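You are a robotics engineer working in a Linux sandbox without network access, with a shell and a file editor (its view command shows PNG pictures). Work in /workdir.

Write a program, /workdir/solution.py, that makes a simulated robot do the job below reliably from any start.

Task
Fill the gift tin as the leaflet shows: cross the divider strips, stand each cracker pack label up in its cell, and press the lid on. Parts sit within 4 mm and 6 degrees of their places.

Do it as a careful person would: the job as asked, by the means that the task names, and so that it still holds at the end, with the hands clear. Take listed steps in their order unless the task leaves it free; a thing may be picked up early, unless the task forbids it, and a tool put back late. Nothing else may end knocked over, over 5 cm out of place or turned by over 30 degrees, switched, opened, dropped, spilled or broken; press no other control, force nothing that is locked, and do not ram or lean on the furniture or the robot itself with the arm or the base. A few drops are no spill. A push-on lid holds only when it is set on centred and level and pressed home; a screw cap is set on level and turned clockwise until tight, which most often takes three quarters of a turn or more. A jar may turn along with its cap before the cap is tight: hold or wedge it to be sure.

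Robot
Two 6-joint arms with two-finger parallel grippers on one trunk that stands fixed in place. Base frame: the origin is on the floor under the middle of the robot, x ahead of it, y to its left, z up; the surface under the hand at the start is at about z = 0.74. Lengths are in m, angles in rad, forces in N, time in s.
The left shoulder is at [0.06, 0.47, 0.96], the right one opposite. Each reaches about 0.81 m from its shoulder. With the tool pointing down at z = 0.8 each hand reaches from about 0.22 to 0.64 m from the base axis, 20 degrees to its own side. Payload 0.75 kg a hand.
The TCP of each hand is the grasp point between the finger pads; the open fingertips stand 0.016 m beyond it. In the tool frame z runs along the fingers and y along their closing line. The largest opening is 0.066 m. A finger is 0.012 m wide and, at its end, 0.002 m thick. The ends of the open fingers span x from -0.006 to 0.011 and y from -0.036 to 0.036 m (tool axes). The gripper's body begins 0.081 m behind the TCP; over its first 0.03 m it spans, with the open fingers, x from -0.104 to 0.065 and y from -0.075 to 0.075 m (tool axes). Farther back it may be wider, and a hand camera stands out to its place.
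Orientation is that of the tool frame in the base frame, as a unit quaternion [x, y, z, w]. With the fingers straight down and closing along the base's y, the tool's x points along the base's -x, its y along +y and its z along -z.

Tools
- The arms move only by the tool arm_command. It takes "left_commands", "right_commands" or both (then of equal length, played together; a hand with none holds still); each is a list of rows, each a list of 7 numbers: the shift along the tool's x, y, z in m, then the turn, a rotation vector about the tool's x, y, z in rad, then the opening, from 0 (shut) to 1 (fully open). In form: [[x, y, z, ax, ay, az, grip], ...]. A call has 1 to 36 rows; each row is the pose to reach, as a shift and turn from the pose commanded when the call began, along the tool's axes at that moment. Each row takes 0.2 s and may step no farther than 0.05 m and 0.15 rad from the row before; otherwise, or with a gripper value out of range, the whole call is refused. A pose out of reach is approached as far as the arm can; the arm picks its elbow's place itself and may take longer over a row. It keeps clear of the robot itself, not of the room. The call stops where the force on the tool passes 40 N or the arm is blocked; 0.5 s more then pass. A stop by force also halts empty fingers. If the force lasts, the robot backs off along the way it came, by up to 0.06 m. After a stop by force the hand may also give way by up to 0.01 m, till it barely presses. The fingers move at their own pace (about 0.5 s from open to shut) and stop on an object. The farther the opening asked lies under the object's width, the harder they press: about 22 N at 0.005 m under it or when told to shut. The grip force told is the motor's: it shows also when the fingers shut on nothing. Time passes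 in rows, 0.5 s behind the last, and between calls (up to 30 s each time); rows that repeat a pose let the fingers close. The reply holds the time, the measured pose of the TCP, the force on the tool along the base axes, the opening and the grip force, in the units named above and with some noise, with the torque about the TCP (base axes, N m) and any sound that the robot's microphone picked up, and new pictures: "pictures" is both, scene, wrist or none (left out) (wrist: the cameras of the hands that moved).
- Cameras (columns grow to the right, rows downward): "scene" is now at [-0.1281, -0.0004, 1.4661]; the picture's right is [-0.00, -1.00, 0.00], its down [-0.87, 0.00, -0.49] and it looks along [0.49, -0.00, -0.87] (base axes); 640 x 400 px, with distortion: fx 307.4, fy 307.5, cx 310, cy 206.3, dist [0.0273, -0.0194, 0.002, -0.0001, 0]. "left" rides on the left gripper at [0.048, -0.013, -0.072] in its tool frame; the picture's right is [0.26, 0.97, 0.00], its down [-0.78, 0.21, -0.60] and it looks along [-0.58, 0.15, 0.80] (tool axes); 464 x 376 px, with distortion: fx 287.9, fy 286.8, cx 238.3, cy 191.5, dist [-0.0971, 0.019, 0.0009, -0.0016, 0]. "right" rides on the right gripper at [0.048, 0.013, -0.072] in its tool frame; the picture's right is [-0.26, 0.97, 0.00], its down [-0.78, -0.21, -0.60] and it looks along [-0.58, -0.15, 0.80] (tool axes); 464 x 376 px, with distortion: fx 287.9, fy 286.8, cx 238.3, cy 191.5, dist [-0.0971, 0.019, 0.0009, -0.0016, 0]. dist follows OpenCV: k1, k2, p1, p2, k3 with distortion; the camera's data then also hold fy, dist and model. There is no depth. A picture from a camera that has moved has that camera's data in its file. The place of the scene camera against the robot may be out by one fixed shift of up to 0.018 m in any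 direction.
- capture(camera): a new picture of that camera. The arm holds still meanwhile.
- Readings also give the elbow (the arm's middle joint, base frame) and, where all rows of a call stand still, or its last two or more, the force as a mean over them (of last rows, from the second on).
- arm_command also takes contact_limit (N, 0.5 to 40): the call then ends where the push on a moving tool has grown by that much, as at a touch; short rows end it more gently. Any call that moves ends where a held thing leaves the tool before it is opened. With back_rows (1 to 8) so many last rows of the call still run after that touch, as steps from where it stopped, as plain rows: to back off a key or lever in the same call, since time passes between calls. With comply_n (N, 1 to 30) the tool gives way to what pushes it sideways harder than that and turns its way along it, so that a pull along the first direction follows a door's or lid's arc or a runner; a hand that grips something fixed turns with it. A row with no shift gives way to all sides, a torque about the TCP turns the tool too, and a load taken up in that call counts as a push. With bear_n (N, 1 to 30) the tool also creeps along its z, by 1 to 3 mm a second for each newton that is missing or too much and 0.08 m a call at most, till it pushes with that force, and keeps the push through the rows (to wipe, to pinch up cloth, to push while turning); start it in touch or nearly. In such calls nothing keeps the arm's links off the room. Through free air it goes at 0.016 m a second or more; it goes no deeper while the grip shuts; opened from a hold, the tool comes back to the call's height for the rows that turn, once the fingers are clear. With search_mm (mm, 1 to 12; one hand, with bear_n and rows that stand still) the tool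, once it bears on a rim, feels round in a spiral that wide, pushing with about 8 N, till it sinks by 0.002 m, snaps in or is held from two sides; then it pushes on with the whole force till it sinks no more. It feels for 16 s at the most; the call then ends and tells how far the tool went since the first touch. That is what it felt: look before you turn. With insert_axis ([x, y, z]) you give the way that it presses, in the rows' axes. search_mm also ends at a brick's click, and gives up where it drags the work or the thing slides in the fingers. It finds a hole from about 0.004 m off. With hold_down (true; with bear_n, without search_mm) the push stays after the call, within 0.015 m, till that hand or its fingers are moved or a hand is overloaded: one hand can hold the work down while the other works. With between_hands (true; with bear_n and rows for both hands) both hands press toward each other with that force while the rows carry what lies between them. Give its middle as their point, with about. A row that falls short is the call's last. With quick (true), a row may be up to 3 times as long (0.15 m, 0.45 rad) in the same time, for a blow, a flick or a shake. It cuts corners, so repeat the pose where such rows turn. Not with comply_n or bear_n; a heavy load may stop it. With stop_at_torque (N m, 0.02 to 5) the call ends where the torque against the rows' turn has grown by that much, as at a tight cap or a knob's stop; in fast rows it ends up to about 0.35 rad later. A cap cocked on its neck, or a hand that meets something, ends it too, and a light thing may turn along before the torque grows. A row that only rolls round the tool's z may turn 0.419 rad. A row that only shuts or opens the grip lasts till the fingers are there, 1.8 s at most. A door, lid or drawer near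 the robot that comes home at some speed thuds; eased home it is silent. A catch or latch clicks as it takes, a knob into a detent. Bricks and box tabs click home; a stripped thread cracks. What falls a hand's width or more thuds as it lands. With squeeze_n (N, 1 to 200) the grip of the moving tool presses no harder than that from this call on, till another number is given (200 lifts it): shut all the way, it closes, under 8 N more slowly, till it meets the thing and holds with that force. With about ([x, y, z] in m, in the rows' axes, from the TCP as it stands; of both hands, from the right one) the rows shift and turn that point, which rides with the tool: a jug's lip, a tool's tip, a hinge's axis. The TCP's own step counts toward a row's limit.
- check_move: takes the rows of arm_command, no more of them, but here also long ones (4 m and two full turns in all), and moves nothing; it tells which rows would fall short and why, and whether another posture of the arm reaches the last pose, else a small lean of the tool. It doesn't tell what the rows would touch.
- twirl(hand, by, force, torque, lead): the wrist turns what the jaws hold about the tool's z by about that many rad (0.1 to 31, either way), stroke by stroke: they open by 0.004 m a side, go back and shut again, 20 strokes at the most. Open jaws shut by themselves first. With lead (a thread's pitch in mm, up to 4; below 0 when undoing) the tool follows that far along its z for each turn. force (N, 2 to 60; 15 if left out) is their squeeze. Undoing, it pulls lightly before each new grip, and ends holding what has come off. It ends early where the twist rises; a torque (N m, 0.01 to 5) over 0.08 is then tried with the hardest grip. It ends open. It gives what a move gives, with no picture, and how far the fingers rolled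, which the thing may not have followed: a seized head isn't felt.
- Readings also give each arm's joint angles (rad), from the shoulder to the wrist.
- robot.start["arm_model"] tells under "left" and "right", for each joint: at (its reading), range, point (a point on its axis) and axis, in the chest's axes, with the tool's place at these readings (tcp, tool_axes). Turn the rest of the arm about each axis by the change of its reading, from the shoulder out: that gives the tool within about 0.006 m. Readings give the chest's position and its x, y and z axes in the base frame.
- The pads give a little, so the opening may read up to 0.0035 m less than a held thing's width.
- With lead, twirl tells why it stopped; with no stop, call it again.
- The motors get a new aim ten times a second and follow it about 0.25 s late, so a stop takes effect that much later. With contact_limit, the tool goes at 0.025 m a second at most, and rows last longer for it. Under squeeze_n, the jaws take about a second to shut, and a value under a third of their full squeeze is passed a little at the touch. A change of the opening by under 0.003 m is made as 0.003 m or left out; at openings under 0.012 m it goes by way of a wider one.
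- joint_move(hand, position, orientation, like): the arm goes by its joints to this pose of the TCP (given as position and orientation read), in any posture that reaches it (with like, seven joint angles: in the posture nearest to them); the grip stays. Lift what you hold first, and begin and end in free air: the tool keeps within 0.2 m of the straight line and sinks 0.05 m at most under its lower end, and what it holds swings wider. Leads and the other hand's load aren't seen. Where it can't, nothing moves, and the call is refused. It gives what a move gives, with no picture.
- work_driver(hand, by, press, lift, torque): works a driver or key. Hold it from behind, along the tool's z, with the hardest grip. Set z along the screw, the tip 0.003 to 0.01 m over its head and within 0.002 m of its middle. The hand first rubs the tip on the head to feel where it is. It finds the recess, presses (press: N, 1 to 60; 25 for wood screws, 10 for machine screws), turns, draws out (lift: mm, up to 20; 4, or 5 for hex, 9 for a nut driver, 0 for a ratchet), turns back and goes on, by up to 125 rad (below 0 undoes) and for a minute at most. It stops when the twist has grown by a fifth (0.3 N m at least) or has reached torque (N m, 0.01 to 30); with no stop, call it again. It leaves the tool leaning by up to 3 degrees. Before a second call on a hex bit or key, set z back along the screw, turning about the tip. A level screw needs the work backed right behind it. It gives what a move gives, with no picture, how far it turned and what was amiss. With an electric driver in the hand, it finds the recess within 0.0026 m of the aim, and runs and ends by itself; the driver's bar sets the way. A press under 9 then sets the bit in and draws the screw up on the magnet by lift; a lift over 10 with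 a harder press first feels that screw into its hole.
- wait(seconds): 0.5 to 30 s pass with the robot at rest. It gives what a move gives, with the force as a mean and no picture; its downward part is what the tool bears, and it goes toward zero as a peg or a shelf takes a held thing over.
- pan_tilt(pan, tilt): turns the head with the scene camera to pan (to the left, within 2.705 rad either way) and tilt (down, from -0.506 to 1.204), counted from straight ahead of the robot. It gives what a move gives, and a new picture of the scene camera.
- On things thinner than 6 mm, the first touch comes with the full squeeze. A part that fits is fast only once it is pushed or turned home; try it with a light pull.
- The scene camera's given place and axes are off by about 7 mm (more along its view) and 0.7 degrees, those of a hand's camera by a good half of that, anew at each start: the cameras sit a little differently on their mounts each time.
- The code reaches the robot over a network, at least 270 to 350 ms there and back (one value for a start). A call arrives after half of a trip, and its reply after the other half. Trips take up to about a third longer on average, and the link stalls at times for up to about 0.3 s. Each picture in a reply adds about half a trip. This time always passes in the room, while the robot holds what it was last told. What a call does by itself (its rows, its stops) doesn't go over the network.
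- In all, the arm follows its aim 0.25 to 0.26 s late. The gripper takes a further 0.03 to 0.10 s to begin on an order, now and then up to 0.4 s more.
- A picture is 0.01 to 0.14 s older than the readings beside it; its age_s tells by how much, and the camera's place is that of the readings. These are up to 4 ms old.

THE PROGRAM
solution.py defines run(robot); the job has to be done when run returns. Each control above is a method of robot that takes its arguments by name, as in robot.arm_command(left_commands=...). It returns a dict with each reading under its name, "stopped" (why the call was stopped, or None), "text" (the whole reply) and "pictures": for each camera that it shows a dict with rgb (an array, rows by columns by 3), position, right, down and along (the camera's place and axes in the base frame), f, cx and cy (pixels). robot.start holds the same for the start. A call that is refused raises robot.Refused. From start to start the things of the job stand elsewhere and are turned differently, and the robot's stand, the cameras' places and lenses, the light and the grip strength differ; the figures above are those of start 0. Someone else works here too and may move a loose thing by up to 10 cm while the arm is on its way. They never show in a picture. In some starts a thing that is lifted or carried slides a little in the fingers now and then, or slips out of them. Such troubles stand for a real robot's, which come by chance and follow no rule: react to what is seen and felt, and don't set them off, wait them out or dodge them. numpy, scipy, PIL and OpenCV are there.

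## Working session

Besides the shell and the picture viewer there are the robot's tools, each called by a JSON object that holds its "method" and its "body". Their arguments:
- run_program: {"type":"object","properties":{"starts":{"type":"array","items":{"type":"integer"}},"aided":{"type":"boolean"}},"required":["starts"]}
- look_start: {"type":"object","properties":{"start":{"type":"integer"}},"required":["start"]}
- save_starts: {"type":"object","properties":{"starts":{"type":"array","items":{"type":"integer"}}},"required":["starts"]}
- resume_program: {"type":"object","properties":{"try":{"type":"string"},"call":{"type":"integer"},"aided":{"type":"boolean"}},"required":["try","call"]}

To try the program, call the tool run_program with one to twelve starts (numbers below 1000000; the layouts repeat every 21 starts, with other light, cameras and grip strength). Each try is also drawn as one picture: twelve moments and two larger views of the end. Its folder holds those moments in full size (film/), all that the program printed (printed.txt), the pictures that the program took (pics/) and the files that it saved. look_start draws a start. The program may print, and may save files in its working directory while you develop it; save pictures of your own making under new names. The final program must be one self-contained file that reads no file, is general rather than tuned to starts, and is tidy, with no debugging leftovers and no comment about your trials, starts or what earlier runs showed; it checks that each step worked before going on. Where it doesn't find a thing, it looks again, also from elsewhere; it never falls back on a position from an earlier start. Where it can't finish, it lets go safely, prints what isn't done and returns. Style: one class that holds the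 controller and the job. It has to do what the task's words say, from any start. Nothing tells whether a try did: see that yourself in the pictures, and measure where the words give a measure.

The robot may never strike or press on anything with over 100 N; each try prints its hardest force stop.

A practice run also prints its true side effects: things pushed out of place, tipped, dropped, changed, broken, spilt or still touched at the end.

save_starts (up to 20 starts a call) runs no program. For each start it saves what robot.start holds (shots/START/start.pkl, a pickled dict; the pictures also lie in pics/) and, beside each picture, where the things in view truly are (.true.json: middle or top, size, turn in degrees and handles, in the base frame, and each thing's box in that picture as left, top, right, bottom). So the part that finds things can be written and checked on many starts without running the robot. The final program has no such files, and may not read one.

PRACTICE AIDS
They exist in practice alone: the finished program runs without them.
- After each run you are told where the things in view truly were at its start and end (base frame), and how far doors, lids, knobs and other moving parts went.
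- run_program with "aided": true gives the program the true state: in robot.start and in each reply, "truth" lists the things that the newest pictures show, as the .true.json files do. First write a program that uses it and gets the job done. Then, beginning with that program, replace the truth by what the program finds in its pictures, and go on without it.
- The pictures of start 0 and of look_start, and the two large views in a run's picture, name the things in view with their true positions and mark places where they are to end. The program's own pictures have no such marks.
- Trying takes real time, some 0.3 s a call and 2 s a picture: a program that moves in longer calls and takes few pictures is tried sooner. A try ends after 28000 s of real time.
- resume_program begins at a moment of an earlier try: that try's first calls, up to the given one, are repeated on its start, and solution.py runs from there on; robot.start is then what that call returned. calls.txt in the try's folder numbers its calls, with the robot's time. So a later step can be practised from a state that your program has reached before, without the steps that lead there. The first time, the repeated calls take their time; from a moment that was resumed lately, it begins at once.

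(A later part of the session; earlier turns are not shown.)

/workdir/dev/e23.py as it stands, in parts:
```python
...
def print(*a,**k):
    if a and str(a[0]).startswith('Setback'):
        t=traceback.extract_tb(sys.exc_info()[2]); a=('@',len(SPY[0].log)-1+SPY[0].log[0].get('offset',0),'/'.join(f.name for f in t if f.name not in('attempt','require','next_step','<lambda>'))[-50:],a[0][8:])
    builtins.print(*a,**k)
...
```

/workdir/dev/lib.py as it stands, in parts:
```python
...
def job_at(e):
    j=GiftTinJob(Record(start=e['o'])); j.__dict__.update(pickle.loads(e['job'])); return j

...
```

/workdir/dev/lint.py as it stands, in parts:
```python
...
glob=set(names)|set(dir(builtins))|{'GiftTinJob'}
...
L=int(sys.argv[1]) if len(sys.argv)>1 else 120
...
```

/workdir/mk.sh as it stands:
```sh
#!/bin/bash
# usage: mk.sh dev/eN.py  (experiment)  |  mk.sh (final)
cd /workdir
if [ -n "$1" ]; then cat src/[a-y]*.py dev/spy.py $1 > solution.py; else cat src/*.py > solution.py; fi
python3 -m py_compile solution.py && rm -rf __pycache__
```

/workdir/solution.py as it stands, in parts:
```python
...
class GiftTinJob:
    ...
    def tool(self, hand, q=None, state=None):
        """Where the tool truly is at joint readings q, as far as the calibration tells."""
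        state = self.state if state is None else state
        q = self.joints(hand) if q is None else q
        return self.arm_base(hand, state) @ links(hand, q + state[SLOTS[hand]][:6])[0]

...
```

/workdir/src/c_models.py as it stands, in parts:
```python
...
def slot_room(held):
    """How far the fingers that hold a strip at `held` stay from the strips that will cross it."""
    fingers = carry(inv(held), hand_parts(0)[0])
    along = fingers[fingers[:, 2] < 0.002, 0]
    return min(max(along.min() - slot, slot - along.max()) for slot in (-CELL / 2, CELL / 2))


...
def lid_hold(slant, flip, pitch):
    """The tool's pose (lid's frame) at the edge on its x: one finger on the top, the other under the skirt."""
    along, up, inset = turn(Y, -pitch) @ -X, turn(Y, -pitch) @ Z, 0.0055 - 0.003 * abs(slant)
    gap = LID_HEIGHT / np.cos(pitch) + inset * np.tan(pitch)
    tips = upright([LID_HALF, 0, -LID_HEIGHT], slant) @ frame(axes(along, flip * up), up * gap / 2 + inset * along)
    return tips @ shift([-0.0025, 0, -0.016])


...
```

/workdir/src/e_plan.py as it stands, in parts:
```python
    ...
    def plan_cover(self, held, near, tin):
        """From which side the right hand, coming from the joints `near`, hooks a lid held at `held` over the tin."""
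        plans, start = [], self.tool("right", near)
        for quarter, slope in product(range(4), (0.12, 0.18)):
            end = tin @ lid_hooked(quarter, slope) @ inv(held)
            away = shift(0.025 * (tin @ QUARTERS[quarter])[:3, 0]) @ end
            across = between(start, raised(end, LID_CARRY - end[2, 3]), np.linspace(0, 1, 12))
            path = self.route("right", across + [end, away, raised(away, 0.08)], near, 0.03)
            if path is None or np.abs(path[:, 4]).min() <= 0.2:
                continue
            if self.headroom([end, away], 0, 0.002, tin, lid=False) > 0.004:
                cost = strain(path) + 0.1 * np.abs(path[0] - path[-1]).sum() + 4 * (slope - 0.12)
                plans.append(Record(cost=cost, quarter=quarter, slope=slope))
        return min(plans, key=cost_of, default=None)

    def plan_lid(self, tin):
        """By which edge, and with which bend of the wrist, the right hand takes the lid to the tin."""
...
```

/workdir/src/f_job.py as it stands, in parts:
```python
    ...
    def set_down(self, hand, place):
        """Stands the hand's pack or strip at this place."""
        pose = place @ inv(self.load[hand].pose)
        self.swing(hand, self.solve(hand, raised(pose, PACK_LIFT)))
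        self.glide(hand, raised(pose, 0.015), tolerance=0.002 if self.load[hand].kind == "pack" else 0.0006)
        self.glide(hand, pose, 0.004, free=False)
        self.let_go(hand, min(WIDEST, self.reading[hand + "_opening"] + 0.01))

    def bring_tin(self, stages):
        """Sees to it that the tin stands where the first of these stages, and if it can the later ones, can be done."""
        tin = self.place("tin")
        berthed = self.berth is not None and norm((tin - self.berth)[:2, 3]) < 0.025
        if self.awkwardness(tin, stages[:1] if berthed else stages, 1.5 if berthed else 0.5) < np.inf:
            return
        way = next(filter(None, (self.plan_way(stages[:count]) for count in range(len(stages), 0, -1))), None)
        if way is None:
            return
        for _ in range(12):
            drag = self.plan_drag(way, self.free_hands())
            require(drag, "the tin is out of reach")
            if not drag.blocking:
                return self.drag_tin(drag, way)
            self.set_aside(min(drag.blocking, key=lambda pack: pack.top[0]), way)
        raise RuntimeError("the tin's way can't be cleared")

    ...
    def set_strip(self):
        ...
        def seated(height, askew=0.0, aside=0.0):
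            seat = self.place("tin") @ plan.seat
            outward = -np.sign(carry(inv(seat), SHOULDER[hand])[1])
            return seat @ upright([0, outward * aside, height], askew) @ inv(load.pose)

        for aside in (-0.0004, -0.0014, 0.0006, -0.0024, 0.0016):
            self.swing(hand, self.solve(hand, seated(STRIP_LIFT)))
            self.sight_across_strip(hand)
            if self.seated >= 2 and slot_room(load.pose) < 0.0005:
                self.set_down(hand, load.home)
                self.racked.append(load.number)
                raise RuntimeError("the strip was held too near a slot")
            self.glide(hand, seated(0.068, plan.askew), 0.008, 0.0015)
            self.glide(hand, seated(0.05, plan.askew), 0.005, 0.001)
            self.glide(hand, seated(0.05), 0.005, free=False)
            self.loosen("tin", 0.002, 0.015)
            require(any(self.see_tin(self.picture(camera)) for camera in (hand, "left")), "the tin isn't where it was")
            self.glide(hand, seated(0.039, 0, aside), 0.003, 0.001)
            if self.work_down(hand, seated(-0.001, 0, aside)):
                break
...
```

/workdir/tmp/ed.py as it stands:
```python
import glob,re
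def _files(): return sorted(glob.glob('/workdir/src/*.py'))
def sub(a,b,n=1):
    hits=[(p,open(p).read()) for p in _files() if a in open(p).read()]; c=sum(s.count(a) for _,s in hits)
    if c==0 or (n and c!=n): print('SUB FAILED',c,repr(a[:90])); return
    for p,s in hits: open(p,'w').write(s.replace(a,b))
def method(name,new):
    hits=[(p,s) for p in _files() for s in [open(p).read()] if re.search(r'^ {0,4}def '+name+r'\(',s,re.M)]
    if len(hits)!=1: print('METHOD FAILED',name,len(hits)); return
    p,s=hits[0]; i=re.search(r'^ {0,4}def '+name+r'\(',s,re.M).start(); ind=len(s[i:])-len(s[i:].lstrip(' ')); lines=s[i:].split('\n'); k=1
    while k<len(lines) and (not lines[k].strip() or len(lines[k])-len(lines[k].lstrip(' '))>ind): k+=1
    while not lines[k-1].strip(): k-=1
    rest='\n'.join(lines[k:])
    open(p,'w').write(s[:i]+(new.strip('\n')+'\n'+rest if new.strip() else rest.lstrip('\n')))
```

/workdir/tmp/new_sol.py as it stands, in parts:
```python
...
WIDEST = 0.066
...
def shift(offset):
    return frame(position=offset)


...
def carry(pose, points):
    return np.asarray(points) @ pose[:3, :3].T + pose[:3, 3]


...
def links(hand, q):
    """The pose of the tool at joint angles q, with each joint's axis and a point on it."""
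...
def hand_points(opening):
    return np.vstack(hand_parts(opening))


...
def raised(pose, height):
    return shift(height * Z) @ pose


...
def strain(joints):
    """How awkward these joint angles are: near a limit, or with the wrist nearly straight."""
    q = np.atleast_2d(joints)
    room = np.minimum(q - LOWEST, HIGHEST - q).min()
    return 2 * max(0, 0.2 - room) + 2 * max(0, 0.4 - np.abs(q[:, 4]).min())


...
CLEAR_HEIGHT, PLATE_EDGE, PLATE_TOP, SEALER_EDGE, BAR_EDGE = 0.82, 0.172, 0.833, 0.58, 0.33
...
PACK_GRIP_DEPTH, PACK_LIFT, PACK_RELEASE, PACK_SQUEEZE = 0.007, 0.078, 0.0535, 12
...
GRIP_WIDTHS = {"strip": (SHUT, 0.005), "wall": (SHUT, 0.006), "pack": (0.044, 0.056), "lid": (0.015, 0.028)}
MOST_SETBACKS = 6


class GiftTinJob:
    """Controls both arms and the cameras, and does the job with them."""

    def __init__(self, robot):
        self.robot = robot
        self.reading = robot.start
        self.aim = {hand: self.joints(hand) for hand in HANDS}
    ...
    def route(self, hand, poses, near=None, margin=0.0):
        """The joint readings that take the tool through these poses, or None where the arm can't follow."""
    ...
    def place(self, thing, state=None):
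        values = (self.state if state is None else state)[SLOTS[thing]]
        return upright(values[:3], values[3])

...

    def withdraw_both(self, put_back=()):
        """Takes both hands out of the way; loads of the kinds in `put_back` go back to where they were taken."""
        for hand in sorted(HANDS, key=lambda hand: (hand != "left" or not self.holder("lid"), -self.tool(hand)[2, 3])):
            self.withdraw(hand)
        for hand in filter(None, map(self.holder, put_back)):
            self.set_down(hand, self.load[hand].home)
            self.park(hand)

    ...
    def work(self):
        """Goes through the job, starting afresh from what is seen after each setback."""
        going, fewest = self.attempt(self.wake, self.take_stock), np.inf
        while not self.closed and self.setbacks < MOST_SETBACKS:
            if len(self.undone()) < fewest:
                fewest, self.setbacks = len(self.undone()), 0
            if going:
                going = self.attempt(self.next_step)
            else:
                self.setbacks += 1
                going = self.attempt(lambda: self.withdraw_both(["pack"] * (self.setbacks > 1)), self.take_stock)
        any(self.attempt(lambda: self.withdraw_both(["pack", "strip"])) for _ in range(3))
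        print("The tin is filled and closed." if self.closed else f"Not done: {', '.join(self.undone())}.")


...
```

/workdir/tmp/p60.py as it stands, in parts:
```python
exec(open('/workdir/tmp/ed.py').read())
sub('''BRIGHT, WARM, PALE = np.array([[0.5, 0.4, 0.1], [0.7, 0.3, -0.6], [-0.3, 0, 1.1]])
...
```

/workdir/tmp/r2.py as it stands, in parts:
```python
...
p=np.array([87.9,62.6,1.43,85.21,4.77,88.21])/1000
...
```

```bash
cd /workdir; cat > tmp/p61.py <<'E'
exec(open('/workdir/tmp/ed.py').read())
sub('''            if self.seated >= 2 and slot_room(load.pose) < 0.0005:
                self.set_down(hand, load.home)
                self.racked.append(load.number)
''','''            if self.seated >= 2 and slot_room(load.pose) < 0.0005:
                self.put_back(hand)
''')
sub('''    def bring_tin(self, stages):''','''    def put_back(self, hand):
        """Stands the hand's pack or strip where it was taken, or as near to that as the arm reaches."""
        def reaches(place):
            pose = place @ inv(load.pose)
            return self.route(hand, [raised(pose, PACK_LIFT), pose], margin=0.01) is not None

        load = self.load[hand]
        places = (load.home @ shift(along * X) for along in (0, 0.006, -0.006, 0.012, -0.012))
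        self.set_down(hand, next(filter(reaches, places), load.home))
        if load.kind == "strip":
            self.racked.append(load.number)

    def bring_tin(self, stages):''')
sub('''    def withdraw_both(self, put_back=()):
        """Takes both hands out of the way; loads of the kinds in `put_back` go back to where they were taken."""''',
'''    def withdraw_both(self, returned=()):
        """Takes both hands out of the way; loads of the kinds in `returned` go back to where they were taken."""''')
sub('''        for hand in filter(None, map(self.holder, put_back)):
            self.set_down(hand, self.load[hand].home)
''','''        for hand in filter(None, map(self.holder, returned)):
            self.put_back(hand)
''')
sub('''self.withdraw_both(["pack"] * (self.setbacks > 1))''','''self.withdraw_both(["pack", "strip"][:self.setbacks - 1])''')
sub('''                cost = strain(path) + 0.1 * np.abs(path[0] - path[-1]).sum() + 4 * (slope - 0.12)
''','''                cost = strain(path) + 0.1 * np.abs(path[0] - path[-1]).sum() + 4 * (slope - 0.12)
                cost += 40 * max(0, 0.035 - min(plate_gap("right", q) for q in path[-3:]))
''')
sub('''MOST_SETBACKS = 6

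''','''MOST_SETBACKS = 6


def plate_gap(hand, q):
    """How far the hand stays from the robot's plate as the robot itself reckons it, by the joint readings q."""
    points = carry(links(hand, q)[0], hand_points(WIDEST))
    return norm(np.maximum(points[:, ::2] - [PLATE_EDGE, PLATE_TOP], 0), axis=1).min()

''')
E
python3 tmp/p61.py; ./mk.sh; python3 dev/lint.py 120 v | tail -3; cat > tmp/q.py <<'E'
exec(open('/workdir/dev/lib.py').read())
np.set_printoptions(precision=2)
for r in sorted(glob.glob('/workdir/runs/04[179]_start*')):
    try: L=pickle.load(open(r+'/log.pkl','rb'))
    except FileNotFoundError: continue
    K=[i for i,e in enumerate(L) if 'take_lid' in e['tag'] and e['call']=='capture']
    if not K: continue
    j=job_at(L[K[0]+1]); j.setbacks=0; p=j.plan_lid(j.place('tin')); c=j.plan_cover(p.held,p.near,j.place('tin')) 
    K=[i for i,e in enumerate(L) if 'lay_lid' in e['tag']]; old=pickle.loads(L[K[0]]['job'])['load']['right'].pose
    print(r[-8:],'%.2f'%p.cost,'same' if np.allclose(old,p.held) else 'changed')
E
python3 tmp/q.py
```

```text
undefined top depth
attrs unknown [] once []
2213 lines; 0 long
start100 0.56 same
start101 0.58 same
start102 0.33 changed
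start103 0.30 same
start105 0.24 same
start106 0.36 same
start107 0.57 same
start108 0.87 same
start109 0.44 same
start111 0.54 changed
start112 0.54 same
start114 0.36 same
start116 0.35 same
start117 0.38 same
start118 0.56 changed
start119 0.53 same
start120 0.36 same
start121 0.48 same
start128 0.58 same
start129 0.86 same
start131 0.75 changed
start132 0.52 changed
start133 0.55 same
start209 0.37 changed
start211 0.35 same
```

```bash
cd /workdir; sed -i 's/cost += 40 \* max(0, 0.035 - min(plate_gap/cost += 40 * max(0, 0.03 - min(plate_gap/' src/e_plan.py; cat > tmp/q.py <<'E'
exec(open('/workdir/dev/lib.py').read())
np.set_printoptions(precision=2)
def name(h): return next((s,f) for s in (0,.3,-.3,.6,-.6) for f in (1,-1) if np.allclose(inv(lid_hold(s,f,0)),h))
for r in sorted(glob.glob('/workdir/runs/04[179]_start*')):
    try: L=pickle.load(open(r+'/log.pkl','rb'))
    except FileNotFoundError: continue
    K=[i for i,e in enumerate(L) if 'take_lid' in e['tag'] and e['call']=='capture']
    if not K: continue
    j=job_at(L[K[0]+1]); j.setbacks=0; p=j.plan_lid(j.place('tin'))
    K=[i for i,e in enumerate(L) if 'lay_lid' in e['tag']]; old=pickle.loads(L[K[0]]['job'])['load']['right'].pose
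    print(r[-8:],'%.2f'%p.cost,name(old),name(p.held),p.near[3:5],'pitch %.2f'%np.arcsin(-p.hold[2,2]),'nudges',sum('nudge' in a['tag'] and 'nudge' not in b['tag'] for a,b in zip(L[1:],L)))
E
python3 tmp/q.py
```

```text
start100 0.56 (0, -1) (0, -1) [2.32 0.99] pitch 0.30 nudges 1
start101 0.58 (0, 1) (0, 1) [0.93 1.95] pitch 0.30 nudges 0
start102 0.33 (0, -1) (0, 1) [1.31 1.45] pitch 0.30 nudges 1
start103 0.30 (0, 1) (0, 1) [1.24 1.47] pitch 0.30 nudges 1
start105 0.24 (0, 1) (0, 1) [1.15 1.45] pitch 0.30 nudges 1
start106 0.36 (0, 1) (0, 1) [0.93 1.69] pitch 0.30 nudges 1
start107 0.57 (0.6, -1) (0.6, -1) [2.14 1.14] pitch 0.30 nudges 1
start108 0.87 (0, 1) (0, 1) [ 2.18 -1.45] pitch 0.45 nudges 0
start109 0.44 (0, 1) (0, 1) [0.98 1.76] pitch 0.30 nudges 1
start111 0.54 (-0.3, 1) (0, 1) [1.09 1.53] pitch 0.30 nudges 1
start112 0.54 (0.6, -1) (0.6, -1) [1.7  1.24] pitch 0.30 nudges 1
start114 0.36 (0, 1) (0, 1) [ 0.02 -1.11] pitch 0.30 nudges 1
start116 0.35 (0, 1) (0, 1) [-0.26 -1.06] pitch 0.30 nudges 1
start117 0.38 (0, 1) (0, 1) [ 0.88 -0.98] pitch 0.30 nudges 1
start118 0.56 (-0.3, 1) (0, 1) [0.88 1.65] pitch 0.30 nudges 1
start119 0.53 (0.6, -1) (0.6, -1) [1.66 1.26] pitch 0.30 nudges 1
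start120 0.36 (0, 1) (0, 1) [1.13 1.6 ] pitch 0.30 nudges 0
start121 0.48 (0, -1) (0, -1) [2.32 0.98] pitch 0.30 nudges 1
start128 0.58 (0.6, -1) (0.6, -1) [2.14 1.13] pitch 0.30 nudges 1
start129 0.86 (0, 1) (0, 1) [ 2.18 -1.46] pitch 0.45 nudges 1
start131 0.75 (-0.3, 1) (0, 1) [0.67 1.96] pitch 0.45 nudges 1
start132 0.52 (-0.3, 1) (0, 1) [1.09 1.53] pitch 0.30 nudges 1
start133 0.55 (0.6, -1) (0.6, -1) [1.69 1.24] pitch 0.30 nudges 1
start209 0.37 (0, -1) (0, 1) [-0.22 -1.05] pitch 0.30 nudges 1
start211 0.35 (0, 1) (0, 1) [0.93 1.69] pitch 0.30 nudges 0
```

```bash
cd /workdir; (timeout 550 python3 dev/dry.py "range(0,21,2)" "[2]" > tmp/d1.txt &  timeout 550 python3 dev/dry.py "range(1,21,2)" "[2]" > tmp/d2.txt; wait); cat tmp/d1.txt tmp/d2.txt; cp -r src bak/src_050; ./mk.sh dev/e20.py
```

```text
(no output)
```

{"method": "run_program", "body": {"starts": [296,297,298,299,300,301,302,303,304,305,310,314], "aided": true}}

```text
start 296: the program ran to its end; ended at 1466 s after 472 calls; force stops 0; side effects: none; picture: runs/050_start296/film.png
truly, at the start (base frame, m): gift tin middle [0.484, 0.036, 0.772], turned -90.0 degrees; divider strip middle [0.502, -0.088, 0.765], turned 2.0 degrees; divider strip middle [0.503, -0.122, 0.765], turned 2.0 degrees; divider strip middle [0.504, -0.156, 0.765], turned 2.0 degrees; divider strip middle [0.505, -0.19, 0.765], turned 2.0 degrees; seaweed cracker pack middle [0.456, 0.184, 0.767], turned -112.0 degrees; soy cracker pack middle [0.708, 0.363, 0.767], turned 105.0 degrees; soy cracker pack middle [0.472, 0.326, 0.767], turned 49.0 degrees; soy cracker pack middle [0.658, 0.177, 0.767], turned -7.0 degrees; seaweed cracker pack middle [0.311, 0.073, 0.767], turned -180.0 degrees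; shrimp cracker pack middle [0.609, 0.356, 0.767], turned 104.0 degrees; seaweed cracker pack middle [0.572, 0.182, 0.767], turned -167.0 degrees; seaweed cracker pack middle [0.643, 0.281, 0.767], turned -175.0 degrees; soy cracker pack middle [0.365, 0.238, 0.767], turned 138.0 degrees; tin lid middle [0.517, -0.341, 0.794], turned -82.0 degrees; strip rack middle [0.503, -0.139, 0.749], turned -88.0 degrees
truly, at the end (base frame, m): gift tin middle [0.297, 0.009, 0.772], turned -90.0 degrees; tin lid middle [0.297, 0.009, 0.799], turned 0.0 degrees; thumb nut middle [0.48, 0.662, 0.817], turned -90.0 degrees; scorched heating bar middle [0.53, 0.505, 0.758], turned 0.0 degrees; lid block middle [0.517, -0.341, 0.77], turned -82.0 degrees; bar rest middle [0.53, 0.505, 0.746], turned 0.0 degrees; new heating bar middle [0.48, 0.78, 0.801], turned -90.0 degrees
@ 240 set_pack/take_pack/grasp  the left hand missed the pack.
The tin is filled and closed.
packs 9 worst [ 1.7 -1.   0. ]
calls 473 pics 88

start 297: the program ran to its end; ended at 1565 s after 520 calls; force stops 0; side effects: none; picture: runs/050_start297/film.png
truly, at the start (base frame, m): gift tin middle [0.51, -0.07, 0.772], turned -90.0 degrees; divider strip middle [0.427, -0.237, 0.765], turned -1.0 degrees; divider strip middle [0.427, -0.271, 0.765], turned -1.0 degrees; divider strip middle [0.426, -0.305, 0.765], turned -1.0 degrees; divider strip middle [0.425, -0.339, 0.765], turned -1.0 degrees; seaweed cracker pack middle [0.478, 0.191, 0.767], turned -2.0 degrees; soy cracker pack middle [0.409, 0.274, 0.767], turned -112.0 degrees; soy cracker pack middle [0.335, -0.027, 0.767], turned 130.0 degrees; soy cracker pack middle [0.626, -0.221, 0.767], turned -98.0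 degrees; seaweed cracker pack middle [0.378, 0.131, 0.767], turned 151.0 degrees; shrimp cracker pack middle [0.748, 0.263, 0.767], turned -170.0 degrees; seaweed cracker pack middle [0.625, 0.085, 0.767], turned -106.0 degrees; seaweed cracker pack middle [0.578, 0.208, 0.767], turned 135.0 degrees; soy cracker pack middle [0.672, 0.173, 0.767], turned 175.0 degrees; tin lid middle [0.426, -0.494, 0.794], turned -69.0 degrees; strip rack middle [0.426, -0.288, 0.749], turned -91.0 degrees
truly, at the end (base frame, m): gift tin middle [0.288, 0.008, 0.772], turned -90.0 degrees; tin lid middle [0.288, 0.008, 0.799], turned 90.0 degrees; lid block middle [0.426, -0.494, 0.77], turned -69.0 degrees; thumb nut middle [0.48, 0.562, 0.817], turned -90.0 degrees; new heating bar middle [0.48, 0.68, 0.801], turned -90.0 degrees; strip rack middle [0.426, -0.288, 0.749], turned -91.0 degrees; scorched heating bar middle [0.53, 0.405, 0.758], turned 0.0 degrees; bar rest middle [0.53, 0.405, 0.746], turned 0.0 degrees; press bar middle [0.599, 0.68, 0.908], turned to 100.0 degrees (shut 0.0, open 100.0)
truly, parts that move: press bar turns from 0 (shut) to 100 (open) degrees: 100 at the start, 100 to 100 on the way, 100 at the end
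@ 299 set_pack/take_pack  a seaweed pack isn't where it was.
The tin is filled and closed.
packs 9 worst [ 1.7 -1.   0. ]
calls 521 pics 93

start 298: the program ran to its end; ended at 1701 s after 558 calls; force stops 0; side effects: none; picture: runs/050_start298/film.png
truly, at the start (base frame, m): gift tin middle [0.555, -0.091, 0.772], turned -89.0 degrees; divider strip middle [0.557, -0.22, 0.765], turned 1.0 degrees; divider strip middle [0.558, -0.254, 0.765], turned 1.0 degrees; divider strip middle [0.559, -0.288, 0.765], turned 1.0 degrees; divider strip middle [0.56, -0.322, 0.765], turned 1.0 degrees; seaweed cracker pack middle [0.224, -0.001, 0.767], turned -74.0 degrees; soy cracker pack middle [0.271, 0.289, 0.767], turned -143.0 degrees; soy cracker pack middle [0.414, 0.092, 0.767], turned -52.0 degrees; soy cracker pack middle [0.496, 0.074, 0.767], turned -12.0 degrees; seaweed cracker pack middle [0.374, 0.182, 0.767], turned -163.0 degrees; shrimp cracker pack middle [0.524, 0.313, 0.767], turned 69.0 degrees; seaweed cracker pack middle [0.576, 0.088, 0.767], turned 153.0 degrees; seaweed cracker pack middle [0.533, 0.195, 0.767], turned 176.0 degrees; soy cracker pack middle [0.711, 0.193, 0.767], turned -9.0 degrees; tin lid middle [0.489, -0.478, 0.794], turned -100.0 degrees; scorched heating bar middle [0.53, 0.405, 0.758], turned 0.0 degrees
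truly, at the end (base frame, m): gift tin middle [0.299, 0.001, 0.772], turned -90.0 degrees; tin lid middle [0.299, 0.001, 0.799], turned -90.0 degrees; thumb nut middle [0.48, 0.562, 0.817], turned -90.0 degrees; lid block middle [0.489, -0.478, 0.77], turned -100.0 degrees; new heating bar middle [0.48, 0.68, 0.801], turned -90.0 degrees; scorched heating bar middle [0.53, 0.405, 0.758], turned 0.0 degrees; bar rest middle [0.53, 0.405, 0.746], turned 0.0 degrees; press bar middle [0.599, 0.68, 0.908], turned to 100.0 degrees (shut 0.0, open 100.0); strip rack middle [0.559, -0.271, 0.749], turned -89.0 degrees
truly, parts that move: press bar turns from 0 (shut) to 100 (open) degrees: 100 at the start, 100 to 100 on the way, 100 at the end
@ 26 bring_tin/set_aside/take_pack  a seaweed pack isn't where it was.
The tin is filled and closed.
packs 9 worst [ 1.6 -1.   0. ]
calls 559 pics 94

start 299: the program ran to its end; ended at 1428 s after 477 calls; force stops 0; side effects: none; picture: runs/050_start299/film.png
truly, at the start (base frame, m): gift tin middle [0.378, -0.005, 0.772], turned -93.0 degrees; divider strip middle [0.52, -0.135, 0.765], turned 4.0 degrees; divider strip middle [0.522, -0.169, 0.765], turned 4.0 degrees; divider strip middle [0.524, -0.203, 0.765], turned 4.0 degrees; divider strip middle [0.526, -0.237, 0.765], turned 4.0 degrees; seaweed cracker pack middle [0.597, -0.071, 0.767], turned -61.0 degrees; soy cracker pack middle [0.527, 0.188, 0.767], turned 48.0 degrees; soy cracker pack middle [0.34, 0.201, 0.767], turned 139.0 degrees; soy cracker pack middle [0.433, 0.182, 0.767], turned 23.0 degrees; seaweed cracker pack middle [0.386, 0.294, 0.767], turned -110.0 degrees; shrimp cracker pack middle [0.52, 0.103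, 0.767], turned 107.0 degrees; seaweed cracker pack middle [0.712, 0.239, 0.767], turned 156.0 degrees; seaweed cracker pack middle [0.648, 0.132, 0.767], turned -179.0 degrees; soy cracker pack middle [0.631, 0.282, 0.767], turned 13.0 degrees; tin lid middle [0.392, -0.387, 0.794], turned -61.0 degrees; strip rack middle [0.523, -0.186, 0.749], turned -86.0 degrees
truly, at the end (base frame, m): gift tin middle [0.322, 0.015, 0.772], turned -93.0 degrees; tin lid middle [0.322, 0.015, 0.799], turned -93.0 degrees; lid block middle [0.392, -0.387, 0.77], turned -61.0 degrees; thumb nut middle [0.48, 0.662, 0.817], turned -90.0 degrees; scorched heating bar middle [0.53, 0.505, 0.758], turned 0.0 degrees; bar rest middle [0.53, 0.505, 0.746], turned 0.0 degrees; new heating bar middle [0.48, 0.78, 0.801], turned -90.0 degrees
@ 28 bring_tin/drag_tin/grasp  the left hand missed the wall.
The tin is filled and closed.
packs 9 worst [ 1.8 -1.   0. ]
calls 478 pics 81

start 300: the program ran to its end; ended at 1381 s after 466 calls; force stops 0; side effects: none; picture: runs/050_start300/film.png
truly, at the start (base frame, m): gift tin middle [0.509, 0.008, 0.772], turned -91.0 degrees; divider strip middle [0.406, -0.123, 0.765], turned 8.0 degrees; divider strip middle [0.411, -0.157, 0.765], turned 8.0 degrees; divider strip middle [0.415, -0.19, 0.765], turned 8.0 degrees; divider strip middle [0.42, -0.224, 0.765], turned 8.0 degrees; seaweed cracker pack middle [0.442, 0.276, 0.767], turned -76.0 degrees; soy cracker pack middle [0.681, 0.336, 0.767], turned 6.0 degrees; soy cracker pack middle [0.438, 0.197, 0.767], turned 74.0 degrees; soy cracker pack middle [0.534, 0.159, 0.767], turned 44.0 degrees; seaweed cracker pack middle [0.546, 0.389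, 0.767], turned 71.0 degrees; shrimp cracker pack middle [0.46, 0.398, 0.767], turned -131.0 degrees; seaweed cracker pack middle [0.301, -0.016, 0.767], turned 11.0 degrees; seaweed cracker pack middle [0.551, 0.299, 0.767], turned 176.0 degrees; soy cracker pack middle [0.231, 0.293, 0.767], turned -10.0 degrees; tin lid middle [0.437, -0.369, 0.794], turned -102.0 degrees; strip rack middle [0.413, -0.173, 0.749], turned -82.0 degrees
truly, at the end (base frame, m): gift tin middle [0.296, -0.001, 0.772], turned -90.0 degrees; tin lid middle [0.296, -0.001, 0.8], turned -90.0 degrees; lid block middle [0.437, -0.369, 0.77], turned -102.0 degrees; thumb nut middle [0.48, 0.662, 0.817], turned -90.0 degrees; scorched heating bar middle [0.53, 0.505, 0.758], turned 0.0 degrees; bar rest middle [0.53, 0.505, 0.746], turned 0.0 degrees; new heating bar middle [0.48, 0.78, 0.801], turned -90.0 degrees; strip rack middle [0.413, -0.173, 0.749], turned -82.0 degrees
The tin is filled and closed.
packs 9 worst [ 1.2 -1.   0. ]
calls 467 pics 81

start 301: the program ran to its end; ended at 1612 s after 539 calls; force stops 0; side effects: none; picture: runs/050_start301/film.png
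truly, at the start (base frame, m): gift tin middle [0.564, -0.071, 0.772], turned -14.0 degrees; divider strip middle [0.499, -0.209, 0.765], turned -1.0 degrees; divider strip middle [0.499, -0.243, 0.765], turned -1.0 degrees; divider strip middle [0.499, -0.277, 0.765], turned -1.0 degrees; divider strip middle [0.498, -0.311, 0.765], turned -1.0 degrees; seaweed cracker pack middle [0.529, 0.152, 0.767], turned 14.0 degrees; soy cracker pack middle [0.324, 0.254, 0.767], turned 67.0 degrees; soy cracker pack middle [0.433, 0.24, 0.767], turned 179.0 degrees; soy cracker pack middle [0.558, 0.234, 0.767], turned -159.0 degrees; seaweed cracker pack middle [0.418, 0.094, 0.767], turned -63.0 degrees; shrimp cracker pack middle [0.432, 0.321, 0.767], turned -93.0 degrees; seaweed cracker pack middle [0.36, -0.1, 0.767], turned 146.0 degrees; seaweed cracker pack middle [0.671, 0.252, 0.767], turned 54.0 degrees; soy cracker pack middle [0.391, 0.011, 0.767], turned 149.0 degrees; tin lid middle [0.507, -0.459, 0.794], turned -84.0 degrees; strip rack middle [0.499, -0.26, 0.749], turned -91.0 degrees
truly, at the end (base frame, m): gift tin middle [0.292, 0.008, 0.772], turned 0.0 degrees; tin lid middle [0.292, 0.008, 0.8], turned 0.0 degrees; thumb nut middle [0.48, 0.562, 0.817], turned -90.0 degrees; lid block middle [0.507, -0.459, 0.77], turned -84.0 degrees; new heating bar middle [0.48, 0.68, 0.801], turned -90.0 degrees; scorched heating bar middle [0.53, 0.405, 0.758], turned 0.0 degrees; bar rest middle [0.53, 0.405, 0.746], turned 0.0 degrees; press bar middle [0.599, 0.68, 0.908], turned to 100.0 degrees (shut 0.0, open 100.0); strip rack middle [0.499, -0.26, 0.749], turned -91.0 degrees
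truly, parts that move: press bar turns from 0 (shut) to 100 (open) degrees: 100 at the start, 100 to 100 on the way, 100 at the end
!! 287 set_pack/lower_pack/swing stopped in row 9 (left hand): the held thing left the tool; the commanded pose is now the measured one []
@ 287 set_pack/lower_pack/swing  the left arm was stopped.
The tin is filled and closed.
packs 9 worst [ 1.9 -1.   0. ]
calls 540 pics 89

start 302: the program ran to its end; ended at 1374 s after 458 calls; force stops 0; side effects: none; picture: runs/050_start302/film.png
truly, at the start (base frame, m): gift tin middle [0.518, -0.082, 0.772], turned -85.0 degrees; divider strip middle [0.548, -0.207, 0.765], turned -2.0 degrees; divider strip middle [0.547, -0.241, 0.765], turned -2.0 degrees; divider strip middle [0.546, -0.275, 0.765], turned -2.0 degrees; divider strip middle [0.544, -0.309, 0.765], turned -2.0 degrees; seaweed cracker pack middle [0.458, 0.262, 0.767], turned 169.0 degrees; soy cracker pack middle [0.358, 0.161, 0.767], turned 128.0 degrees; soy cracker pack middle [0.292, 0.279, 0.767], turned 122.0 degrees; soy cracker pack middle [0.359, 0.03, 0.767], turned 116.0 degrees; seaweed cracker pack middle [0.473, 0.065, 0.767], turned 91.0 degrees; shrimp cracker pack middle [0.508, 0.159, 0.767], turned 144.0 degrees; seaweed cracker pack middle [0.589, 0.143, 0.767], turned -2.0 degrees; seaweed cracker pack middle [0.703, 0.25, 0.767], turned -22.0 degrees; soy cracker pack middle [0.613, 0.247, 0.767], turned -143.0 degrees; tin lid middle [0.403, -0.434, 0.794], turned -94.0 degrees; strip rack middle [0.546, -0.258, 0.749], turned -92.0 degrees
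truly, at the end (base frame, m): gift tin middle [0.296, 0.009, 0.772], turned -90.0 degrees; tin lid middle [0.296, 0.009, 0.799], turned -90.0 degrees; lid block middle [0.403, -0.434, 0.77], turned -94.0 degrees; thumb nut middle [0.48, 0.562, 0.817], turned -90.0 degrees; new heating bar middle [0.48, 0.68, 0.801], turned -90.0 degrees; scorched heating bar middle [0.53, 0.405, 0.758], turned 0.0 degrees; bar rest middle [0.53, 0.405, 0.746], turned 0.0 degrees; press bar middle [0.599, 0.68, 0.908], turned to 100.0 degrees (shut 0.0, open 100.0); strip rack middle [0.546, -0.258, 0.749], turned -92.0 degrees
truly, parts that move: press bar turns from 0 (shut) to 100 (open) degrees: 100 at the start, 100 to 100 on the way, 100 at the end
@ 41 bring_tin/set_aside/take_pack  a seaweed pack isn't where it was.
The tin is filled and closed.
packs 9 worst [ 1.7 -1.   0. ]
calls 459 pics 86

start 303: the program ran to its end; ended at 1407 s after 473 calls; force stops 0; side effects: none; picture: runs/050_start303/film.png
truly, at the start (base frame, m): gift tin middle [0.51, -0.07, 0.772], turned -90.0 degrees; divider strip middle [0.564, -0.191, 0.765], turned -1.0 degrees; divider strip middle [0.563, -0.225, 0.765], turned -1.0 degrees; divider strip middle [0.563, -0.259, 0.765], turned -1.0 degrees; divider strip middle [0.562, -0.293, 0.765], turned -1.0 degrees; seaweed cracker pack middle [0.366, -0.255, 0.767], turned -13.0 degrees; soy cracker pack middle [0.331, 0.167, 0.767], turned 52.0 degrees; soy cracker pack middle [0.694, 0.215, 0.767], turned 43.0 degrees; soy cracker pack middle [0.294, 0.008, 0.767], turned -77.0 degrees; seaweed cracker pack middle [0.374, 0.077, 0.767], turned -8.0 degrees; shrimp cracker pack middle [0.452, 0.261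, 0.767], turned -138.0 degrees; seaweed cracker pack middle [0.626, 0.104, 0.767], turned 125.0 degrees; seaweed cracker pack middle [0.545, 0.099, 0.767], turned 174.0 degrees; soy cracker pack middle [0.585, 0.214, 0.767], turned -178.0 degrees; tin lid middle [0.571, -0.433, 0.794], turned -87.0 degrees; scorched heating bar middle [0.53, 0.405, 0.758], turned 0.0 degrees
truly, at the end (base frame, m): gift tin middle [0.303, 0.011, 0.772], turned -90.0 degrees; tin lid middle [0.303, 0.011, 0.799], turned 0.0 degrees; thumb nut middle [0.48, 0.562, 0.817], turned -90.0 degrees; new heating bar middle [0.48, 0.68, 0.801], turned -90.0 degrees; scorched heating bar middle [0.53, 0.405, 0.758], turned 0.0 degrees; bar rest middle [0.53, 0.405, 0.746], turned 0.0 degrees; lid block middle [0.571, -0.433, 0.77], turned -87.0 degrees; press bar middle [0.599, 0.68, 0.908], turned to 100.0 degrees (shut 0.0, open 100.0)
truly, parts that move: press bar turns from 0 (shut) to 100 (open) degrees: 100 at the start, 100 to 100 on the way, 100 at the end
The tin is filled and closed.
packs 9 worst [ 2. -1.  0.]
calls 474 pics 83

start 304: the program ran to its end; ended at 1498 s after 488 calls; force stops 0; side effects: none; picture: runs/050_start304/film.png
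truly, at the start (base frame, m): gift tin middle [0.497, -0.066, 0.772], turned -87.0 degrees; divider strip middle [0.395, -0.199, 0.765], turned 8.0 degrees; divider strip middle [0.4, -0.233, 0.765], turned 8.0 degrees; divider strip middle [0.405, -0.266, 0.765], turned 8.0 degrees; divider strip middle [0.41, -0.3, 0.765], turned 8.0 degrees; seaweed cracker pack middle [0.336, -0.018, 0.767], turned -15.0 degrees; soy cracker pack middle [0.357, 0.07, 0.767], turned -106.0 degrees; soy cracker pack middle [0.606, 0.299, 0.767], turned 42.0 degrees; soy cracker pack middle [0.395, 0.164, 0.767], turned 10.0 degrees; seaweed cracker pack middle [0.542, 0.094, 0.767], turned -104.0 degrees; shrimp cracker pack middle [0.308, 0.185, 0.767], turned 3.0 degrees; seaweed cracker pack middle [0.411, 0.286, 0.767], turned 71.0 degrees; seaweed cracker pack middle [0.495, 0.282, 0.767], turned -128.0 degrees; soy cracker pack middle [0.652, 0.01, 0.767], turned -167.0 degrees; tin lid middle [0.461, -0.465, 0.794], turned -82.0 degrees; strip rack middle [0.403, -0.249, 0.749], turned -82.0 degrees
truly, at the end (base frame, m): gift tin middle [0.288, 0.002, 0.772], turned -99.0 degrees; tin lid middle [0.288, 0.002, 0.799], turned -9.0 degrees; thumb nut middle [0.48, 0.562, 0.817], turned -90.0 degrees; lid block middle [0.461, -0.465, 0.77], turned -82.0 degrees; new heating bar middle [0.48, 0.68, 0.801], turned -90.0 degrees; scorched heating bar middle [0.53, 0.405, 0.758], turned 0.0 degrees; strip rack middle [0.403, -0.249, 0.749], turned -82.0 degrees; bar rest middle [0.53, 0.405, 0.746], turned 0.0 degrees; press bar middle [0.599, 0.68, 0.908], turned to 100.0 degrees (shut 0.0, open 100.0)
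truly, parts that move: press bar turns from 0 (shut) to 100 (open) degrees: 100 at the start, 100 to 100 on the way, 100 at the end
!! 232 set_pack/take_pack/glide stopped in row 7 (left hand): the held thing left the tool; the commanded pose is now the measured one []
@ 232 set_pack/take_pack/glide  the left arm was stopped.
The tin is filled and closed.
packs 9 worst [ 1.9 -1.   0. ]
calls 489 pics 90

start 305: the program ran to its end; ended at 1639 s after 529 calls; force stops 0; side effects: none; picture: runs/050_start305/film.png
truly, at the start (base frame, m): gift tin middle [0.603, -0.132, 0.772], turned -95.0 degrees; divider strip middle [0.606, -0.268, 0.765], turned 2.0 degrees; divider strip middle [0.607, -0.302, 0.765], turned 2.0 degrees; divider strip middle [0.608, -0.336, 0.765], turned 2.0 degrees; divider strip middle [0.61, -0.37, 0.765], turned 2.0 degrees; seaweed cracker pack middle [0.415, -0.21, 0.767], turned -6.0 degrees; soy cracker pack middle [0.333, 0.178, 0.767], turned -81.0 degrees; soy cracker pack middle [0.704, 0.218, 0.767], turned 121.0 degrees; soy cracker pack middle [0.582, 0.246, 0.767], turned -7.0 degrees; seaweed cracker pack middle [0.609, 0.159, 0.767], turned -44.0 degrees; shrimp cracker pack middle [0.444, 0.206, 0.767], turned -153.0 degrees; seaweed cracker pack middle [0.413, -0.065, 0.767], turned -129.0 degrees; seaweed cracker pack middle [0.627, 0.078, 0.767], turned -169.0 degrees; soy cracker pack middle [0.286, -0.065, 0.767], turned -66.0 degrees; tin lid middle [0.541, -0.495, 0.794], turned -87.0 degrees; scorched heating bar middle [0.58, 0.355, 0.758], turned 0.0 degrees
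truly, at the end (base frame, m): gift tin middle [0.298, 0.007, 0.772], turned -91.0 degrees; tin lid middle [0.298, 0.007, 0.8], turned -1.0 degrees; thumb nut middle [0.53, 0.512, 0.817], turned -90.0 degrees; lid block middle [0.541, -0.495, 0.77], turned -87.0 degrees; new heating bar middle [0.53, 0.63, 0.801], turned -90.0 degrees; press bar middle [0.649, 0.63, 0.908], turned to 100.0 degrees (shut 0.0, open 100.0); scorched heating bar middle [0.58, 0.355, 0.758], turned 0.0 degrees; bar rest middle [0.58, 0.355, 0.746], turned 0.0 degrees
truly, parts that move: press bar turns from 0 (shut) to 100 (open) degrees: 100 at the start, 100 to 100 on the way, 100 at the end
The tin is filled and closed.
packs 9 worst [ 2.2 -1.   0. ]
calls 530 pics 85

start 310: the program ran to its end; ended at 1553 s after 502 calls; force stops 0; side effects: none; picture: runs/050_start310/film.png
truly, at the start (base frame, m): gift tin middle [0.515, 0.143, 0.772], turned -87.0 degrees; divider strip middle [0.411, -0.009, 0.765], turned 11.0 degrees; divider strip middle [0.417, -0.042, 0.765], turned 11.0 degrees; divider strip middle [0.424, -0.075, 0.765], turned 11.0 degrees; divider strip middle [0.431, -0.108, 0.765], turned 11.0 degrees; seaweed cracker pack middle [0.262, 0.151, 0.767], turned 26.0 degrees; soy cracker pack middle [0.519, 0.349, 0.767], turned -128.0 degrees; soy cracker pack middle [0.568, 0.522, 0.767], turned -141.0 degrees; soy cracker pack middle [0.615, 0.303, 0.767], turned 45.0 degrees; seaweed cracker pack middle [0.658, 0.165, 0.767], turned 2.0 degrees; shrimp cracker pack middle [0.255, 0.482, 0.767], turned -74.0 degrees; seaweed cracker pack middle [0.464, 0.476, 0.767], turned -3.0 degrees; seaweed cracker pack middle [0.343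, 0.086, 0.767], turned 116.0 degrees; soy cracker pack middle [0.678, 0.464, 0.767], turned 143.0 degrees; tin lid middle [0.594, -0.286, 0.794], turned -53.0 degrees; strip rack middle [0.421, -0.059, 0.749], turned -79.0 degrees
truly, at the end (base frame, m): gift tin middle [0.294, 0.083, 0.772], turned -74.0 degrees; tin lid middle [0.294, 0.083, 0.799], turned 16.0 degrees; scorched heating bar middle [0.53, 0.605, 0.758], turned 0.0 degrees; bar rest middle [0.53, 0.605, 0.746], turned 0.0 degrees; thumb nut middle [0.48, 0.762, 0.817], turned -90.0 degrees; lid block middle [0.594, -0.287, 0.77], turned -53.0 degrees
The tin is filled and closed.
packs 9 worst [ 1.8 -1.   0. ]
calls 503 pics 85

start 314: the program ran to its end; ended at 1594 s after 535 calls; force stops 0; side effects: none; picture: runs/050_start314/film.png
truly, at the start (base frame, m): gift tin middle [0.496, -0.065, 0.772], turned 88.0 degrees; divider strip middle [0.48, -0.249, 0.765], turned -18.0 degrees; divider strip middle [0.469, -0.282, 0.765], turned -18.0 degrees; divider strip middle [0.459, -0.314, 0.765], turned -18.0 degrees; divider strip middle [0.449, -0.347, 0.765], turned -18.0 degrees; seaweed cracker pack middle [0.653, 0.014, 0.767], turned 80.0 degrees; soy cracker pack middle [0.339, -0.023, 0.767], turned -77.0 degrees; soy cracker pack middle [0.299, 0.106, 0.767], turned 37.0 degrees; soy cracker pack middle [0.333, -0.211, 0.767], turned 86.0 degrees; seaweed cracker pack middle [0.47, 0.088, 0.767], turned 158.0 degrees; shrimp cracker pack middle [0.425, 0.194, 0.767], turned 175.0 degrees; seaweed cracker pack middle [0.736, 0.253, 0.767], turned 162.0 degrees; seaweed cracker pack middle [0.562, 0.085, 0.767], turned -136.0 degrees; soy cracker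 pack middle [0.475, 0.327, 0.767], turned 105.0 degrees; tin lid middle [0.569, -0.49, 0.794], turned -89.0 degrees; strip rack middle [0.464, -0.298, 0.749], turned -108.0 degrees
truly, at the end (base frame, m): gift tin middle [0.295, 0.004, 0.772], turned 89.0 degrees; tin lid middle [0.295, 0.004, 0.799], turned -1.0 degrees; thumb nut middle [0.48, 0.562, 0.817], turned -90.0 degrees; new heating bar middle [0.48, 0.68, 0.801], turned -90.0 degrees; scorched heating bar middle [0.53, 0.405, 0.758], turned 0.0 degrees; strip rack middle [0.464, -0.298, 0.749], turned -108.0 degrees; bar rest middle [0.53, 0.405, 0.746], turned 0.0 degrees; lid block middle [0.569, -0.49, 0.77], turned -89.0 degrees; press bar middle [0.599, 0.68, 0.908], turned to 100.0 degrees (shut 0.0, open 100.0)
truly, parts that move: press bar turns from 0 (shut) to 100 (open) degrees: 100 at the start, 100 to 100 on the way, 100 at the end
The tin is filled and closed.
packs 9 worst [ 2.1 -1.   0. ]
calls 536 pics 87
```

```bash
cd /workdir; ./mk.sh; grep -c "pickle\|truth" solution.py; cat > tmp/q.py <<'E'
exec(open('/workdir/dev/lib.py').read())
np.set_printoptions(precision=4)
for run,lo,hi,name in (('050_start296',231,250,'seaweed'),('050_start299',20,36,'gift')):
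    L=load(run); print(run)
    for i in range(lo,hi):
        e=L[i]; o=e['o']; j=job_at(e); P=j.tool('left')[:3,3]
        T=sorted([t for t in (o.get('truth') or []) if ('pack' in t['name'] if name!='gift' else 'gift' in t['name'])],key=lambda t:norm(t['centre']-P)) if o.get('pictures') else []
        print(i,'%.1f'%o['time'],e['tag'][-34:],e['call'][:4],P,'open %.4f'%o['left_opening'],'F',o['left_force'],T and (T[0]['name'],T[0]['centre'],T[0]['yaw']))
E
python3 tmp/q.py
```

```text
0
050_start296
231 751.8 lower_pack/let_go/squeeze arm_ [ 0.2982 -0.0471  0.8019] open 0.0536 F [-2.0, 3.0, -1.7] []
232 755.0 lower_pack/let_go/glide arm_ [ 0.2982 -0.048   0.8364] open 0.0536 F [3.2, -7.6, -2.3] []
233 758.3 lower_pack/let_go/glide arm_ [ 0.2969 -0.0401  0.886 ] open 0.0656 F [5.9, -12.2, 0.5] []
234 758.3 next_step/set_pack/lower_pack capt [ 0.2969 -0.0401  0.886 ] open 0.0656 F [5.9, -12.2, 0.5] ('seaweed cracker pack', [0.298, -0.047, 0.771], 121.0)
235 763.5 set_pack/take_pack/swing arm_ [0.5723 0.1808 0.8837] open 0.0656 F [14.7, -7.5, 2.1] []
236 763.5 next_step/set_pack/take_pack capt [0.5723 0.1808 0.8837] open 0.0656 F [14.7, -7.5, 2.1] ('seaweed cracker pack', [0.572, 0.182, 0.767], -167.0)
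237 767.7 set_pack/take_pack/glide arm_ [0.5747 0.1788 0.8225] open 0.0656 F [0.9, 0.2, -0.2] []
238 767.7 next_step/set_pack/take_pack capt [0.5747 0.1788 0.8225] open 0.0656 F [0.9, 0.2, -0.2] ('seaweed cracker pack', [0.572, 0.182, 0.767], -167.0)
239 771.7 set_pack/take_pack/glide arm_ [0.5736 0.1797 0.7978] open 0.0656 F [-10.7, 5.8, -1.7] []
240 777.8 take_pack/grasp/squeeze arm_ [0.5746 0.1795 0.7991] open 0.0000 F [3.0, -1.7, -1.3] []
241 779.5 withdraw_both/withdraw/squeeze arm_ [0.5744 0.1795 0.799 ] open 0.0121 F [9.6, -5.5, -0.7] []
242 783.4 withdraw_both/withdraw/glide arm_ [0.5747 0.1792 0.8469] open 0.0121 F [13.6, -7.3, 0.0] []
243 790.0 withdraw/park/swing arm_ [0.302  0.4694 1.051 ] open 0.0660 F [1.2, 0.4, 0.3] []
244 791.1 park/swing/jump join [0.3021 0.4694 1.051 ] open 0.0660 F [0.1, 0.3, 0.0] []
245 791.1 take_stock/look_over capt [0.3021 0.4694 1.051 ] open 0.0660 F [0.1, 0.3, 0.0] ('seaweed cracker pack', [0.278, 0.3, 0.767], -24.0)
246 798.1 look_over/study_tin/swing arm_ [0.3009 0.0207 0.914 ] open 0.0660 F [2.9, -4.9, -0.9] []
247 798.1 take_stock/look_over/study_tin capt [0.3009 0.0207 0.914 ] open 0.0660 F [2.9, -4.9, -0.9] ('shrimp cracker pack', [0.297, 0.011, 0.771], 56.0)
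248 805.6 look_over/study_tin/swing arm_ [0.2664 0.0882 0.8862] open 0.0660 F [6.1, -12.4, -2.6] []
249 807.5 look_over/study_tin/swing arm_ [0.2651 0.0923 0.8844] open 0.0660 F [-0.5, -0.1, -2.2] []
050_start299
20 72.6 drag_tin/study_tin/swing arm_ [0.3771 0.0051 0.9037] open 0.0659 F [14.9, -13.4, -0.1] []
21 72.6 bring_tin/drag_tin/study_tin capt [0.3771 0.0051 0.9037] open 0.0659 F [14.9, -13.4, -0.1] ('gift tin', [0.378, -0.005, 0.772], -93.0)
22 78.0 bring_tin/drag_tin/swing arm_ [0.3766 0.0448 0.8926] open 0.0242 F [14.8, -16.0, -1.3] []
23 83.0 bring_tin/drag_tin/swing arm_ [0.3818 0.0825 0.8917] open 0.0242 F [-7.7, 8.7, -2.8] []
24 86.4 bring_tin/drag_tin/glide arm_ [0.3804 0.0822 0.8302] open 0.0242 F [2.1, -2.7, 0.2] []
25 89.7 bring_tin/drag_tin/glide arm_ [0.3805 0.0797 0.8041] open 0.0242 F [-2.3, 1.0, -0.3] []
26 92.1 drag_tin/glide/glide arm_ [0.3798 0.0801 0.8041] open 0.0242 F [2.3, -3.4, -1.0] []
27 94.5 drag_tin/glide/glide arm_ [0.3804 0.0808 0.8047] open 0.0242 F [-6.4, 8.5, -1.7] []
28 96.2 drag_tin/grasp/squeeze arm_ [0.3804 0.081  0.805 ] open 0.0000 F [-4.4, 5.4, -0.9] []
29 98.8 withdraw_both/withdraw/squeeze arm_ [0.3807 0.081  0.8051] open 0.0120 F [2.8, -2.8, 0.2] []
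30 102.4 withdraw_both/withdraw/glide arm_ [0.3814 0.0804 0.8464] open 0.0120 F [7.9, -8.8, -0.5] []
31 108.8 withdraw/park/swing arm_ [0.4019 0.3403 1.0018] open 0.0659 F [10.8, -5.5, 0.1] []
32 114.1 withdraw/park/swing arm_ [0.3006 0.4685 1.0487] open 0.0659 F [2.9, 0.3, 2.1] []
33 115.1 park/swing/jump join [0.3006 0.4686 1.0487] open 0.0659 F [3.7, -0.4, 0.4] []
34 115.1 take_stock/look_over capt [0.3006 0.4686 1.0487] open 0.0659 F [3.7, -0.4, 0.4] ('gift tin', [0.323, 0.019, 0.772], -93.0)
35 122.4 look_over/study_tin/swing arm_ [0.3201 0.0286 0.9063] open 0.0659 F [-1.7, 1.6, -1.3] []
```

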